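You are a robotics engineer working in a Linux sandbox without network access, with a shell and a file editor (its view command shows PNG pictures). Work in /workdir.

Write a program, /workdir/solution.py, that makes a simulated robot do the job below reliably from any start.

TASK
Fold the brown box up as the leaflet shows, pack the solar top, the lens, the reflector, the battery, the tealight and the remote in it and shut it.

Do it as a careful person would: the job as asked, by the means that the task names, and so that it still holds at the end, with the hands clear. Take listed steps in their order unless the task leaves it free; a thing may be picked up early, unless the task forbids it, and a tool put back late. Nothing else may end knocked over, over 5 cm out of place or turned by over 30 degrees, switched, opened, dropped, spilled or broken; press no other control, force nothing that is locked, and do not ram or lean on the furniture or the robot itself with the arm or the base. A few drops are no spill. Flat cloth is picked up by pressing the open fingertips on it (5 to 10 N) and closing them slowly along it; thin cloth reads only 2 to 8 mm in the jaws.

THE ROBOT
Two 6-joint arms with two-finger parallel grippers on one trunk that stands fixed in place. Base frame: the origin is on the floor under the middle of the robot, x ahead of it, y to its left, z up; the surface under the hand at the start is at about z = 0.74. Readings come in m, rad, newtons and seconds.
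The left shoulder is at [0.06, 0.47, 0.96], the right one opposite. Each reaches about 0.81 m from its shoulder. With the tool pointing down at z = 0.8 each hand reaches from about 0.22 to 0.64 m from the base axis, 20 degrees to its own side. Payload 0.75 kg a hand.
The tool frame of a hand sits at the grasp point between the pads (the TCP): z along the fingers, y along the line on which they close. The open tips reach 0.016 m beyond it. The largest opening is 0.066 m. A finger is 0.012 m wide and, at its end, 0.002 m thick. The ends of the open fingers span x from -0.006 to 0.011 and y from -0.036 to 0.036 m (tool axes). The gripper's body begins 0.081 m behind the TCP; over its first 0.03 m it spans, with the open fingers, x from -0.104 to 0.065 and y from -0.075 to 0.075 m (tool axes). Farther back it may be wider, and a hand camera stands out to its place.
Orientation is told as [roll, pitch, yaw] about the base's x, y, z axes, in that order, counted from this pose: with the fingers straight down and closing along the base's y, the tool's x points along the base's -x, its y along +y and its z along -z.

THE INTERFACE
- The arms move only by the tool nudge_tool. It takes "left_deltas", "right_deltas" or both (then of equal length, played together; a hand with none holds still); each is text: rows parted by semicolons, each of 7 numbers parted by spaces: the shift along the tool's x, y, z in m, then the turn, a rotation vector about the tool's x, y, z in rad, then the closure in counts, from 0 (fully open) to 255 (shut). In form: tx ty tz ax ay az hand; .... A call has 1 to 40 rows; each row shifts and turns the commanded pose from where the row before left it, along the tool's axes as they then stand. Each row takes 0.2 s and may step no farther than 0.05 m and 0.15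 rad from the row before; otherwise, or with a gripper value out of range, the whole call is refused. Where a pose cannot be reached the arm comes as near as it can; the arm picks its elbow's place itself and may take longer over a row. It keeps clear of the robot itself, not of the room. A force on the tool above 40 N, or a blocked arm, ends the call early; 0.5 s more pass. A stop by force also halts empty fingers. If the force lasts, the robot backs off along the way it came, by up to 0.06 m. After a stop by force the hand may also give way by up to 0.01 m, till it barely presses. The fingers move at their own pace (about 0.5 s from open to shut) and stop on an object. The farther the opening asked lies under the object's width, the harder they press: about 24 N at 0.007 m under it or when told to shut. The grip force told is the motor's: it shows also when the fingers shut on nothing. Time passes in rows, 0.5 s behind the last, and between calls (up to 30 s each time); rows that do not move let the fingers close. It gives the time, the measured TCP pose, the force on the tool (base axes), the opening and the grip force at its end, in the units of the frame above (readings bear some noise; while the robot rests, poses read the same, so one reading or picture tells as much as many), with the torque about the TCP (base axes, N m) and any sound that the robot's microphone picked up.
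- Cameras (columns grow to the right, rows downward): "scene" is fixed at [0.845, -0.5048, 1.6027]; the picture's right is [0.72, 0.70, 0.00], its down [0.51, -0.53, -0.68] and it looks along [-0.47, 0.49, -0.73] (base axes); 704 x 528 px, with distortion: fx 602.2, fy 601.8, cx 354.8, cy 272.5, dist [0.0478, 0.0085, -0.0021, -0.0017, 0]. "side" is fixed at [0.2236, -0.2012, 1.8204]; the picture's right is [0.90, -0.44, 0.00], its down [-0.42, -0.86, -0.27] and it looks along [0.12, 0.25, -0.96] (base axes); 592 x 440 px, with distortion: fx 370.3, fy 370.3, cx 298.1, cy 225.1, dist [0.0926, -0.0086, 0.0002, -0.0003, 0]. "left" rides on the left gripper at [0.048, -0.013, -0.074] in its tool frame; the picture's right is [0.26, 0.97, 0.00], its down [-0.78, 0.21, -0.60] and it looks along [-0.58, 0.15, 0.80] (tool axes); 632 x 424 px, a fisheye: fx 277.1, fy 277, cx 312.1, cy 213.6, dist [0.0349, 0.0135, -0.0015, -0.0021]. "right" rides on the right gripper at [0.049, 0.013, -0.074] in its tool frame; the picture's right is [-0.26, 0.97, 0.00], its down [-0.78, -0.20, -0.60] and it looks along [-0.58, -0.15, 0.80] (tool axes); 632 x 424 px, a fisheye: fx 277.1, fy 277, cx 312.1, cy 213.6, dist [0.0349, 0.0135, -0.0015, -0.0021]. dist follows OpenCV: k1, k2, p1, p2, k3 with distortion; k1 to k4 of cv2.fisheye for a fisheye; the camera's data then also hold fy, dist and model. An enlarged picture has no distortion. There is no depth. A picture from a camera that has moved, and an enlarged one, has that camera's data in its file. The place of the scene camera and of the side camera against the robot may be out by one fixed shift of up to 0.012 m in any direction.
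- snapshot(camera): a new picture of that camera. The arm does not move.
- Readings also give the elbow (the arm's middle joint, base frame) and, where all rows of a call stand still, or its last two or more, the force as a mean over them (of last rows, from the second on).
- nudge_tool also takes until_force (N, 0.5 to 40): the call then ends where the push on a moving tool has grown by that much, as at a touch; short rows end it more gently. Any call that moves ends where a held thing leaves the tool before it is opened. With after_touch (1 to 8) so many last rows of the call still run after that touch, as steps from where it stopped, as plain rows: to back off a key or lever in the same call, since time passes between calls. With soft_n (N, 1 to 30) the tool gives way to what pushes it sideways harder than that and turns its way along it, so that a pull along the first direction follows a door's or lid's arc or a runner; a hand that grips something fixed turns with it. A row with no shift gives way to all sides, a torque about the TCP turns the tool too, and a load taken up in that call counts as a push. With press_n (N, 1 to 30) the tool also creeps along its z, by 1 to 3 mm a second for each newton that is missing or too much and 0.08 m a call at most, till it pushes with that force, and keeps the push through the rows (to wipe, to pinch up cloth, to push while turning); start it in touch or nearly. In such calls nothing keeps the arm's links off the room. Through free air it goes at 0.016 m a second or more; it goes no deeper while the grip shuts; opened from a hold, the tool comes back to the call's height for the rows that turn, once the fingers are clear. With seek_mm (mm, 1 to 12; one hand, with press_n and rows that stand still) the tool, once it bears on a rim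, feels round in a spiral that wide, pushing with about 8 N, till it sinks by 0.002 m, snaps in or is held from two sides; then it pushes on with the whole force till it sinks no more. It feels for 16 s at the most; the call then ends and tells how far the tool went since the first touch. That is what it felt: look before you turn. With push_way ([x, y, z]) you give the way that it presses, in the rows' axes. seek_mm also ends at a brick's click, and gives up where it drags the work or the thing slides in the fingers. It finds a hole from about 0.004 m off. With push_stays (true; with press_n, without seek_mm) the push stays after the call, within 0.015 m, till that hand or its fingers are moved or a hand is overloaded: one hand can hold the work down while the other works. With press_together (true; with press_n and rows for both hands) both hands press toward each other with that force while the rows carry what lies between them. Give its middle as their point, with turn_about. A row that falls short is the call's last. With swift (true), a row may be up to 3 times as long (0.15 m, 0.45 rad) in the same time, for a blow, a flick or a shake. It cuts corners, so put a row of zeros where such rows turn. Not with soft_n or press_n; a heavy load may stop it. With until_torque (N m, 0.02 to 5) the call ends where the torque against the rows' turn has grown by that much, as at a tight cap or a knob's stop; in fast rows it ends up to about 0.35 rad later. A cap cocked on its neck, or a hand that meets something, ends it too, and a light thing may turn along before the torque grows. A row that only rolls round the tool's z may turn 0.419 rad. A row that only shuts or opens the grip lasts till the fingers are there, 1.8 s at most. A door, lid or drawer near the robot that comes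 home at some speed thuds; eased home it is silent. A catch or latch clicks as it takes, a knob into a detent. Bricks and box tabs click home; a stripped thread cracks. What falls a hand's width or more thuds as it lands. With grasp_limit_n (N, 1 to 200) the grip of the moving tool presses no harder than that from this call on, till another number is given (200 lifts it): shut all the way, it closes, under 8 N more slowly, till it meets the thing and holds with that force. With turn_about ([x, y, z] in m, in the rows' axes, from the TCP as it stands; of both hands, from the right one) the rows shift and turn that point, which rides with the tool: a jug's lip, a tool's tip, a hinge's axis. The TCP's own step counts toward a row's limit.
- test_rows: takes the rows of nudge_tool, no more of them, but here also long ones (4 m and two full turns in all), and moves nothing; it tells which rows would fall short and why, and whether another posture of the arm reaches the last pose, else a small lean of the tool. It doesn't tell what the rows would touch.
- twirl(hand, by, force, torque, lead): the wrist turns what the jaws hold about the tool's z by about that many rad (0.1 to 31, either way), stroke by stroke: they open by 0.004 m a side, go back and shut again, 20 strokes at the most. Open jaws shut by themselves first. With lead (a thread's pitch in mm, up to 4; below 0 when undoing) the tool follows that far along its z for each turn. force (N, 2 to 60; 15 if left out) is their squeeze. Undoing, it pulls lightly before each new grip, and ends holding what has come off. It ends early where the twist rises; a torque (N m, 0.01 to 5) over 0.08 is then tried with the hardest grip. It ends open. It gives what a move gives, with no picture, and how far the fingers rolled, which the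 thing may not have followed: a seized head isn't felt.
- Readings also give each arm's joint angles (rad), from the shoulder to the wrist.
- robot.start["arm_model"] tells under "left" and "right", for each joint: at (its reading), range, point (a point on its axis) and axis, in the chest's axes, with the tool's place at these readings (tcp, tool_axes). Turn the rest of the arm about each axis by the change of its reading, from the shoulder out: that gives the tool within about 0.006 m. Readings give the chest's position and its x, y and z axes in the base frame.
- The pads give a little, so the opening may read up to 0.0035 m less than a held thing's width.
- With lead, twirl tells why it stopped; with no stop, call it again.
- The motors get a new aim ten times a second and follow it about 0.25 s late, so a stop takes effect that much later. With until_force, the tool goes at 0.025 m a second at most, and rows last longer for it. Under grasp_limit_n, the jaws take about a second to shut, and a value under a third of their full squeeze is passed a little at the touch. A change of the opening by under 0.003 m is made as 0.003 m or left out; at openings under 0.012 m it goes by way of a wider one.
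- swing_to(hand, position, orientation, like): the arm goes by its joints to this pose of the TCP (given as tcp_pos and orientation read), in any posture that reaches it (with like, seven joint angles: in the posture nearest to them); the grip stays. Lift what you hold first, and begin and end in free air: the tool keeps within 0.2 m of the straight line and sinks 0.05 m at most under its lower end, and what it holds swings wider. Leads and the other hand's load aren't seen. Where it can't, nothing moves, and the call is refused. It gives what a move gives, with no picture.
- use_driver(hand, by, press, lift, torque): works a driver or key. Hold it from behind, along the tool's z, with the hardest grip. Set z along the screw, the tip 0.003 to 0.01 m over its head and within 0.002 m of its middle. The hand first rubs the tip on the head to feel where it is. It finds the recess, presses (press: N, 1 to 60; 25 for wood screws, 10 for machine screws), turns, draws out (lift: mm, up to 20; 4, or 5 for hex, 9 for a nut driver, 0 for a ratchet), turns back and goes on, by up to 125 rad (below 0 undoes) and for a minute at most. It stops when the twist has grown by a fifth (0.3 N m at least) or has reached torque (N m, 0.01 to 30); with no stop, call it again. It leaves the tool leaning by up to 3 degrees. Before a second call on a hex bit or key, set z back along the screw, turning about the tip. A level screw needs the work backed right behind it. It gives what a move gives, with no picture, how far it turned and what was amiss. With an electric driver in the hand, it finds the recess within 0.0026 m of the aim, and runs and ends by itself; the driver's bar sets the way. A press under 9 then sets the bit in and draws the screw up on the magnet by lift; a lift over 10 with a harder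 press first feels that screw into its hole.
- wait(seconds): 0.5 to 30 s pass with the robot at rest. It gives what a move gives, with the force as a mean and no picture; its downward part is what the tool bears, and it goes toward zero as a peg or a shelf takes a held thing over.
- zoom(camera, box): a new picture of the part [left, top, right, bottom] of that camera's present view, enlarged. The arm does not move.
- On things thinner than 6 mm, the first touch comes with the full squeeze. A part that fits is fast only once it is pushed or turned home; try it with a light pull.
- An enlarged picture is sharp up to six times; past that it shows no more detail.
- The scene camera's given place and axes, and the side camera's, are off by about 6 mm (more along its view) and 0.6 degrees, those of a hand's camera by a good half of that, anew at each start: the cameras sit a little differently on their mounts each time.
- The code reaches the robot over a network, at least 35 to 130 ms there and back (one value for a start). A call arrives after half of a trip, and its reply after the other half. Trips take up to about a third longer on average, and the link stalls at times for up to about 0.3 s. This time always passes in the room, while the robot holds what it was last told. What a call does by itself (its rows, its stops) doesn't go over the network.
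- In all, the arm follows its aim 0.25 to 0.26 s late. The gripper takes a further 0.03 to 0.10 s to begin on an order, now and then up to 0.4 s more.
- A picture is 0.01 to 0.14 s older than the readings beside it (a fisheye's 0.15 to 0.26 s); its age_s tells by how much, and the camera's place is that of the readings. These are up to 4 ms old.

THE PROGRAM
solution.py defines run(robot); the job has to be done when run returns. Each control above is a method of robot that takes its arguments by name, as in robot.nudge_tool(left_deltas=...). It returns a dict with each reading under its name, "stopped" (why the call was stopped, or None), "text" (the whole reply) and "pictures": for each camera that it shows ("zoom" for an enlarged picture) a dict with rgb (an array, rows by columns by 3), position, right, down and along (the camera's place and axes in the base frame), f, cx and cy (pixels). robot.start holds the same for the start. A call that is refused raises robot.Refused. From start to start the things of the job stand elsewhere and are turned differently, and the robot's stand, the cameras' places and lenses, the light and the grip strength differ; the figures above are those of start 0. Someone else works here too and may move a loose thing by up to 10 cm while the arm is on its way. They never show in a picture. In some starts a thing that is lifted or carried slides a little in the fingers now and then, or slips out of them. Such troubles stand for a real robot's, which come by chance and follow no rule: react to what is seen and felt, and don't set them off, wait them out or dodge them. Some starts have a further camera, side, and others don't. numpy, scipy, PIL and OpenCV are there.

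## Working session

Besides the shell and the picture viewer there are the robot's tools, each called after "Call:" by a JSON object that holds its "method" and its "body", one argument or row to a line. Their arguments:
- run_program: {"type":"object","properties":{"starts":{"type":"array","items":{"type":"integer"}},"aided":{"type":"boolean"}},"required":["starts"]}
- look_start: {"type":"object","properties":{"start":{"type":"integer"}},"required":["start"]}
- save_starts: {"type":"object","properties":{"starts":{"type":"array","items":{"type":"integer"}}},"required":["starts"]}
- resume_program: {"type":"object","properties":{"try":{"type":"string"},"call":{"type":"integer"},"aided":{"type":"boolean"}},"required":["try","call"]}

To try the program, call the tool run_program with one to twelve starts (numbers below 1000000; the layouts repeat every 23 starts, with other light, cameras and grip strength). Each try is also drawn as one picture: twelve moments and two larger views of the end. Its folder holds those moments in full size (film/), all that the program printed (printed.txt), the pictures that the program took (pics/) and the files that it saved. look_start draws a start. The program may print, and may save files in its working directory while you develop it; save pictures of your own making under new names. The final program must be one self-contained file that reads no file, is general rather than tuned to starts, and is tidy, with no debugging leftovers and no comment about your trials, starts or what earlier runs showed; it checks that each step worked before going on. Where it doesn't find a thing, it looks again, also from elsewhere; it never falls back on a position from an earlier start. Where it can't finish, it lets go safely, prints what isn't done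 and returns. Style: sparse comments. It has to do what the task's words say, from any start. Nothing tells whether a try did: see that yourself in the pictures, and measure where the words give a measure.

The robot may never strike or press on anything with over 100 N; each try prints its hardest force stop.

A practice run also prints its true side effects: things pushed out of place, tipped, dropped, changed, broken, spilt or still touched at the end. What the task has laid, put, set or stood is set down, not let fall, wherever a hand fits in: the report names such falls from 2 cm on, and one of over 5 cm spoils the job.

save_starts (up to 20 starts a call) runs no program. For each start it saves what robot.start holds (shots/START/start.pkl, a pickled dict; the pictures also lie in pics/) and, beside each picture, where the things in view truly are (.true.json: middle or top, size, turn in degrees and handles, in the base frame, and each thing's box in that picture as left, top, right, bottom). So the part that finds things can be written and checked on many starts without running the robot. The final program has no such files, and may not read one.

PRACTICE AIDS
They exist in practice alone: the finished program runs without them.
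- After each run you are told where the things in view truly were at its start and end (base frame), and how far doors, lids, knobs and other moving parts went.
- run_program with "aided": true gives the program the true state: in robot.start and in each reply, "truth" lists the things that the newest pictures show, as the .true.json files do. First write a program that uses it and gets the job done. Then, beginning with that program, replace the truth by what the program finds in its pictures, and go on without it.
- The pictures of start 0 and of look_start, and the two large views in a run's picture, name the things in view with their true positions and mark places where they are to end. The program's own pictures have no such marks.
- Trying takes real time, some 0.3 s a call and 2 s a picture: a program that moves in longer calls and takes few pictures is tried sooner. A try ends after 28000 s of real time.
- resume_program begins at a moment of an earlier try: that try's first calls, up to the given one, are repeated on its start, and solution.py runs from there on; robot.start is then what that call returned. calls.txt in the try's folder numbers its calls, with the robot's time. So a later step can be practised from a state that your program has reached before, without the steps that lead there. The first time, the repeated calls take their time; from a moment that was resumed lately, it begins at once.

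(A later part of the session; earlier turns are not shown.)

View /workdir/runs/081_start132/film.png

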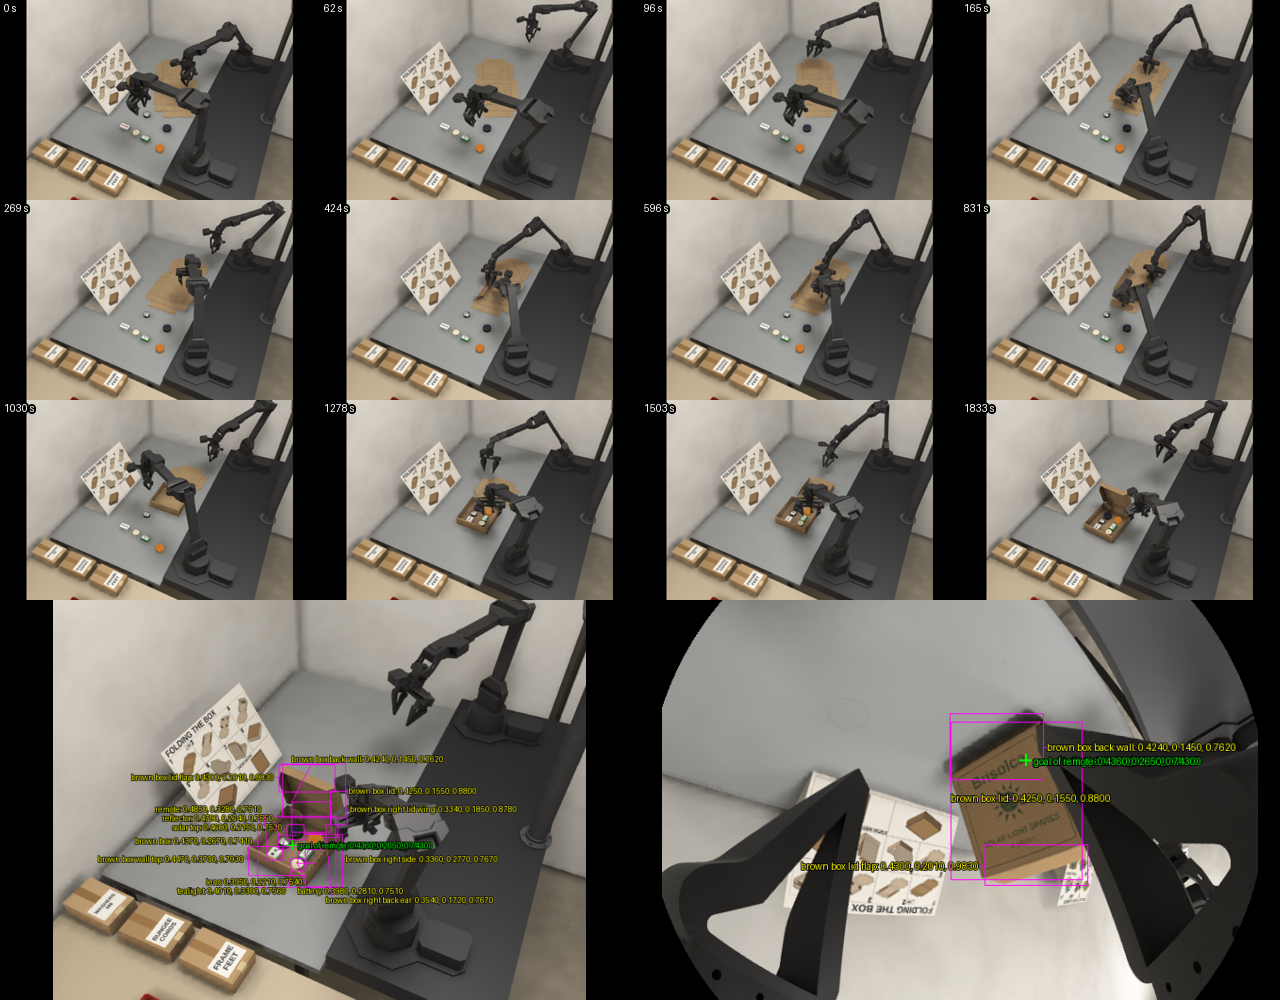

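```bash
cd /workdir; ls; ls dev; wc -l dev/*.py
```

```text
bak
dev
pics
runs
shots
solution.py
start0
0_head.py
a_core.py
a_fold.py
a_vis.py
a_wtrack.py
a_xitems.py
a_ypack.py
an7.py
an8.py
an_cal.py
an_cal2.py
an_cal3.py
an_id.py
an_id2.py
an_id3.py
an_k.py
armlog.pkl
b_job.py
dry.py
dry2.py
e1.py
e2.py
e3.py
e4.py
e5.py
e6.py
e7.py
e_cal.py
e_cal2.py
e_fing.py
e_id.py
errs.py
final.sh
fit0.py
geo0.py
jl.py
lib0.py
lib1.py
logs.py
masks.pkl
mk.sh
off.py
t1.py
tc0.py
tc1.py
ti.py
ts.py
tt.py
vis.py
vopt.py
x1.py
x10.py
x11.py
x12.py
x13.py
x14.py
x15.py
x16.py
x17.py
x18.py
x19.py
x2.py
x20.py
x21.py
x22.py
x23.py
x24.py
x3.py
x30.py
x31.py
x32.py
x33.py
x4.py
x40.py
x41.py
x42.py
x43.py
x44.py
x5.py
x6.py
x7.py
x8.py
x9.py
x_dev.py
     4 dev/0_head.py
   267 dev/a_core.py
   523 dev/a_fold.py
   138 dev/a_vis.py
   192 dev/a_wtrack.py
    71 dev/a_xitems.py
    84 dev/a_ypack.py
    27 dev/an7.py
    15 dev/an8.py
    17 dev/an_cal.py
    41 dev/an_cal2.py
    49 dev/an_cal3.py
    25 dev/an_id.py
     8 dev/an_id2.py
    20 dev/an_id3.py
    19 dev/an_k.py
   295 dev/b_job.py
    94 dev/dry.py
    10 dev/dry2.py
    11 dev/e1.py
    20 dev/e2.py
    16 dev/e3.py
    15 dev/e4.py
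    22 dev/e5.py
    22 dev/e6.py
    23 dev/e7.py
    20 dev/e_cal.py
    19 dev/e_cal2.py
    22 dev/e_fing.py
    25 dev/e_id.py
    15 dev/errs.py
    69 dev/fit0.py
    19 dev/geo0.py
     6 dev/jl.py
    67 dev/lib0.py
    86 dev/lib1.py
    21 dev/logs.py
     8 dev/off.py
    10 dev/t1.py
    14 dev/tc0.py
    35 dev/tc1.py
    20 dev/ti.py
     8 dev/ts.py
    25 dev/tt.py
    29 dev/vis.py
    56 dev/vopt.py
    11 dev/x1.py
    71 dev/x10.py
    28 dev/x11.py
     7 dev/x12.py
    19 dev/x13.py
     4 dev/x14.py
    19 dev/x15.py
    20 dev/x16.py
    11 dev/x17.py
    14 dev/x18.py
    14 dev/x19.py
    25 dev/x2.py
    14 dev/x20.py
     5 dev/x21.py
    10 dev/x22.py
    10 dev/x23.py
    14 dev/x24.py
    27 dev/x3.py
    10 dev/x30.py
     5 dev/x31.py
     5 dev/x32.py
    24 dev/x33.py
    24 dev/x4.py
     5 dev/x40.py
    26 dev/x41.py
    21 dev/x42.py
    13 dev/x43.py
    17 dev/x44.py
    17 dev/x5.py
    26 dev/x6.py
    18 dev/x7.py
    50 dev/x8.py
    31 dev/x9.py
   168 dev/x_dev.py
  3385 total
```

```bash
cd /workdir; cat dev/b_job.py
```

```text
def viewpoint(x, y, height, heading, tilt):
    return pose(rot(Z, heading) @ rot(Y, -tilt) @ DOWN, (x, y, TABLE + height))


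LOW_STANDS = viewpoint(-.13, .11, .2, -70, 4), viewpoint(-.14, -.3, .2, 26, 15)
HIGH_STANDS = viewpoint(-.14, .16, .29, -71, 14), viewpoint(-.14, -.33, .29, 25, 14)
LID_STANDS = viewpoint(-.17, .08, .17, -35, 15), viewpoint(-.15, -.32, .29, 56, 25)
TABLE_VIEWS = [viewpoint(.4, .42, .24, -60, 15), viewpoint(.44, .19, .28, 35, 0), viewpoint(.44, .31, .28, 35, 0), viewpoint(.31, .2, .25, -80, -5)]
CALIBRATION = [(60, 25, 0, (.36, .1, .9)), (90, 45, 0, (.40, .02, .84)), (0, 30, 10, (.3, .05, .88)), (-30, 20, -10, (.3, 0, .92)),
               (120, 35, 20, (.5, .1, .87)), (160, 30, 10, (.5, .12, .92)), (90, 10, -15, (.4, .12, .85)), (45, 10, 20, (.38, .08, .86))]
PLATFORM = shift(0, 0, TABLE), .37, 1.4, .1


class Job:
    """The steps of the task, and what is known of the box (its frame B and its creases' angles) and of the things to pack."""

    def __init__(self, robot):
        self.rig, self.B, self.angles = Rig(robot), None, dict(FLAT)
        self.seen, self.packed, self.holding = {}, {}, None

    def find_blank(self):
        rig = self.rig
        views = [rig.view(rig.robot.start, camera) for camera in rig.robot.start['pictures']]
        self.B = search_box(views, shift(.45, 0, TABLE), FLAT, (), .24, range(0, 360, 10), .02)
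        for _ in range(2):
            if self.calibrate():
                return self.survey()
        raise Trouble('the blank is not to be seen')

    def calibrate(self):
        """Looks at the flat blank from several poses, to learn where the hands and their cameras truly are."""
        rig, sightings, x, first, misfit = self.rig, [], np.zeros(39), self.B, np.inf
        aside = {arm: pose(DOWN, [.3, side * .42, TABLE + .26]) for arm, side in zip(rig.arms, (1, -1))}
        rig.travel({arm: (T, OPEN) for arm, T in aside.items()})
        for arm, side in zip(rig.arms, (1, -1)):
            for i, (heading, lean, tilt, place) in enumerate(CALIBRATION):
                R = rot(X, -side * lean) @ rot(Y, -tilt) @ rot(Z, -side * heading) @ DOWN
                T = pose(R, np.multiply(place, [1, side, 1]) - [0, .1 * (side < 0), 0])
                rig.move({arm: [T]}) if i else rig.travel({arm: T})
                view = rig.look(arm.name)
                record(rig, [view], 'cal')  # note(
                found = search_box([view], self.B, FLAT, (), .06, range(-12, 13, 3), .01)
                camera, information, count = best_sight(view, [self.B, found])
                if count > 60:
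                    sightings.append((arm, view.q, camera, whitener(information)))
                    x, self.B, misfit = calibrate(rig.arms, sightings, first, x)
                    if misfit > 2 and len(sightings) > 1:
                        sightings.pop()
                        x, self.B, misfit = calibrate(rig.arms, sightings, first, x)
                print(arm.name, count, round(misfit, 2), 1000 * self.B[:2, 3])  # note(
            rig.move({arm: [aside[arm]]})
        return misfit < 2 and all(sum(sighting[0] is arm for sighting in sightings) > 4 for arm in rig.arms)

    def look_from(self, stands):
        rig, middle = self.rig, np.clip(self.B[:2, 3], [.37, -.13], [.48, .22])
        rig.travel({arm: (shift(middle, 0) @ T, arm.gap if self.holding else OPEN) for arm, T in zip(rig.arms, stands)})
        return [rig.look('left'), rig.look('right', 0)]

    def survey(self, moved=()):
        """Looks at the box with both hands' cameras, and again from elsewhere if it isn't as expected."""
        lid_moved = 'back wall' in moved
        views = self.look_from(HIGH_STANDS) + self.look_from(LID_STANDS) if lid_moved else self.look_from(LOW_STANDS)
        B, angles, quality = track(views, self.B, self.angles, moved)
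        report(self, views, B, angles, quality)  # note(
        if quality < (.5 if lid_moved else .72):
            views += self.look_from(LOW_STANDS if lid_moved else HIGH_STANDS)
            B, angles, quality = track(views, self.B, self.angles, moved, [crease for crease in FLAT if crease not in (*FRONT[1:], 'lid')])
            report(self, views, B, angles, quality)  # note(
        if quality < .5:
            raise Trouble('the box is not to be made out')
        self.B = B
        self.angles.update(angles)

    def until(self, what, done, act, moved=(), station=None, tries=3, needed=True):
        """Acts, with the box at its station, and looks at the creases that should have moved, till they are as they should be."""
        for _ in range(tries):
            if done():
                return
            if station:
                self.bring_box(*station)
            tag(self, what, _)  # note(
            try:
                act()
            except Trouble as trouble:
                print(f'While {what}: {trouble}')
                self.stand_clear()
            self.survey(moved)
        if needed and not done():
            raise Trouble(what + ' did not work')

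    def bring_box(self, x, y, distance):
        G, move = shift(x, y, TABLE), carry if self.angles['front wall'] > 80 else drag

        def there(slack=1):
            off = to_vector(inv(G) @ self.B) / slack
            return np.linalg.norm(off[:2]) < distance and abs(np.degrees(off[5])) < 3

        def act():
            move(self.rig, self.B, G)
            self.B = self.B @ from_vector(.9 * to_vector(inv(self.B) @ G))

        self.until('moving the box', there, act, tries=5, needed=False)
        if not there(3):
            raise Trouble('the box cannot be brought into reach')

    @staticmethod
    def misread(arm):
        """The room to add where the robot takes that hand to be nearer to its platform than it is."""
        T = pose(DOWN, (.25, 0, .8))
        return .7 * np.clip((T - arm.forward(arm.reach(T)))[0, 3], 0, .018)

    def fold_sides(self):
        rig, angles = self.rig, self.angles
        for_rim = {-1: (.412 + self.misread(rig.left), -.083, .008), 1: (.395, -.083, .008)}
        for sx in ENDS:
            side, other = f'{ENDS[sx]} side', f'{ENDS[-sx]} side'
            self.until(f'creasing the {side}', lambda: angles[side] > 4.5, lambda: crease_side(rig, self.B, sx, angles[other] < 4.5),
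                       [side], for_rim[-sx], needed=False)
        for sx in 1, -1:
            side, ears = f'{ENDS[sx]} side', [f'{ENDS[sx]} {end} ear' for end in ('front', 'back')]
            self.until(f'folding the {side} up', lambda: angles[side] > 78, lambda: fold_side(rig, self.B, sx, max(angles[side], 9), 162),
                       [side, *ears], for_rim[sx], 4)

    def fold_ears(self):
        for sy, end in (1, 'front'), (-1, 'back'):
            ears = {sx: f'{ENDS[sx]} {end} ear' for sx in ENDS}

            def out():
                return {sx: self.angles[ear] for sx, ear in ears.items() if self.angles[ear] < 70}

            self.until(f'folding the {end} ears in', lambda: not out(), lambda: fold_ears(self.rig, self.B, sy, out(), 158),
                       list(ears.values()), (.394, -.089, .012))

    def fold_front(self):
        rig, angles, wall = self.rig, self.angles, ['front wall']

        def roll():
            if angles['front wall'] < 20:
                self.bring_box(.408 + self.misread(rig.right), -.092, .009)
                self.until('creasing the front wall', lambda: angles['front wall'] > 4, lambda: crease_front(rig, self.B), wall, needed=False)
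            roll_front(rig, self.B, [angles[crease] for crease in FRONT])

        def upright():
            return angles['front wall'] > 80 and angles['wall top'] > 70

        for _ in range(3):
            self.until('folding the front wall', upright, roll, wall)
            for press in press_front, seat_front:
                self.until('seating the tabs', lambda: rig.clicks >= 2 or not upright(), lambda: press(rig, self.B), wall, tries=1, needed=False)
        if not upright():
            raise Trouble('the front wall does not stay folded')

    def find(self, name):
        """Where an item lies: on the table, or else in the tray."""
        rig, arm = self.rig, self.rig.left
        for T in TABLE_VIEWS:
            if name in self.seen:
                return True
            rig.travel({arm: (T, OPEN)})
            view = rig.look('left')
            record(rig, [view], 'items')  # note(
            for other in set(ITEMS) - set(self.seen) - set(self.packed):
                matches = [match_item(view, ITEMS[other], shift(x, y, TABLE), .05, .002)
                           for x in np.arange(.25, .7, .1) for y in np.arange(.12, .55, .1)]
                likeness, P = max([m for m in matches if np.abs(apply(inv(self.B), m[1][:3, 3])[:2]).max() > .12], key=lambda m: m[0])
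                print('  sees', other, round(likeness, 2), P[:2, 3].round(3))  # note(
                if likeness > .54:
                    self.seen[other] = P
        if name not in self.seen:
            matches = [match_item(view, ITEMS[name], self.B @ shift(x, y, CARD), .015, .002, CARD_LOOK)
                       for x in np.arange(-.075, .08, .03) for y in np.arange(-.075, .08, .03)]
            free = [m for m in matches if all(np.linalg.norm((m[1] - Q)[:2, 3]) > .03 for Q in self.packed.values())]
            likeness, P = max(free, key=lambda m: m[0])
            if likeness > .45:
                self.seen[name] = P
        return name in self.seen

    def plan(self, name):
        item = ITEMS[name]
        others = [(P, ITEMS[n].length, ITEMS[n].width, ITEMS[n].height + .005) for n, P in {**self.seen, **self.packed}.items() if n != name]
        return plan_grasp(self.rig.left, item, self.seen[name], self.slot(name), others + tray_walls(self.B) + [PLATFORM])

    def slot(self, name):
        return self.B @ pose(rot(Z, 90), (*ITEMS[name].slot, CARD))

    def aim_at(self, name):
        """Brings the hand just over an item, looking till it is sure of its place. Gives the poses to take and put it, or None."""
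        rig, arm = self.rig, self.rig.left
        take, put = self.plan(name)
        for _ in range(4):
            hover_over(rig, arm, take, OPEN)
            view, P = rig.look('left'), self.seen[name]
            record(rig, [view], name)  # note(
            likeness, P = match_item(view, ITEMS[name], P, .03, .001, CARD_LOOK if P[2, 3] > TABLE + CARD / 2 else (0, 0, 0))
            print('  close', name, round(likeness, 2), 1000 * (P - self.seen[name])[:2, 3])  # note(
            if likeness < .45:
                break
            self.seen[name] = P
            take, put = self.plan(name)
            off = to_vector(inv(arm.goal) @ take @ shift(0, 0, -.03))
            if np.linalg.norm(off[:3]) < .008 and np.linalg.norm(off[3:]) < .2:
                return take, put
        rig.move({arm: [shift(0, 0, .07) @ arm.goal]})

    def put_in(self, name):
        rig, arm, item = self.rig, self.rig.left, ITEMS[name]
        poses = self.find(name) and self.aim_at(name)
        self.seen.pop(name, None)
        if not poses or not grasp(rig, arm, item, poses[0]):
            return False
        take, put = poses
        self.holding = item, take
        bring(rig, arm, take, put, self.B)
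        if item.fills(arm.opening):
            view = rig.look('left')
            B, _, quality = fit_box([view], self.B, self.angles, spans=(.008, .005, .003, .003))
            record(rig, [view], 'over'); print('  over', round(quality, 2), 1000 * (B - self.B)[:2, 3])  # note(
            if quality < .5 or np.linalg.norm((B - self.B)[:2, 3]) > .012:
                put = inv(self.B) @ put
                self.survey()
                put = self.B @ put
                rig.travel({arm: shift(0, 0, .09) @ put})
        if item.fills(arm.opening) and set_down(rig, arm, item, put):
            self.packed[name] = self.slot(name)
        else:
            self.seen.clear()
        self.holding = None
        report_item(self, name)  # note(
        return name in self.packed

    def pack(self):
        self.bring_box(.39, .02, .012)
        for name in ITEMS:
            for _ in range(5):
                tag(self, name, _)  # note(
                if self.put_in(name):
                    break
            else:
                raise Trouble(f'could not pack the {name}')
        self.survey()

    def fold_lid(self):
        rig, angles, station = self.rig, self.angles, (.402, .19, .018)
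        self.bring_box(.4, .183, .008)
        for sx in 1, -1:
            wing = f'{ENDS[sx]} wing'
            self.until(f'creasing the {wing}', lambda: angles[wing] > 10, lambda: raise_wing(rig, self.B, sx), [wing], station)
            self.until(f'folding the {wing} in', lambda: angles[wing] > 92, lambda: fold_wing(rig, self.B, sx, angles[wing], 174), [wing], station, 4)
        self.until('folding the flap in', lambda: angles['flap'] > 49, lambda: fold_flap(rig, self.B, angles['flap'], 103), ['flap'], station)

    def shut(self):
        rig, angles = self.rig, self.angles

        def lid():
            return angles['back wall'] + angles['lid']

        def act():
            shut_lid(rig, self.B, min(lid() - 5, 60))
            angles.update({'near wing': 90, 'far wing': 90, 'flap': 88})

        self.until('raising the lid', lambda: lid() > 30, lambda: raise_lid(rig, self.B), ['back wall'], (.4, .19, .022))
        press_front(rig, self.B)
        self.until('shutting the lid', lambda: lid() > 174 and angles['flap'] > 45, act, ['back wall', 'flap'], tries=2)

    def stand_clear(self):
        """Sets down what the left hand carries, and lifts both hands away open."""
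        rig = self.rig
        if self.holding:
            item, take = self.holding
            rig.move({rig.left: [shift(0, 0, .08) @ take]})
            set_down(rig, rig.left, item, take)
        for arm in rig.arms:
            T = arm.now
            rig.move({arm: [(T, max(arm.gap, .03)), T, T @ shift(0, 0, -max(TABLE + .17 - T[2, 3], 0))]}, step=.015)


def run(robot):
    job = Job(robot)
    steps = [('find the blank', job.find_blank), ('fold the sides up', job.fold_sides), ('fold the ears in', job.fold_ears),
             ('fold and lock the front wall', job.fold_front), ('pack the things', job.pack),
             ('fold the wings and the flap', job.fold_lid), ('shut the lid', job.shut)]
    try:
        while steps:
            steps[0][1]()
            steps.pop(0)
    except (Trouble, robot.Refused) as trouble:
        print(f'Stopped: {trouble}. Not done:', ', '.join(name for name, _ in steps))
        try:
            job.stand_clear()
        except (Trouble, robot.Refused) as trouble:
            print(f'Could not clear the hands: {trouble}')
    else:
        print('The box is folded, packed and shut.')
```

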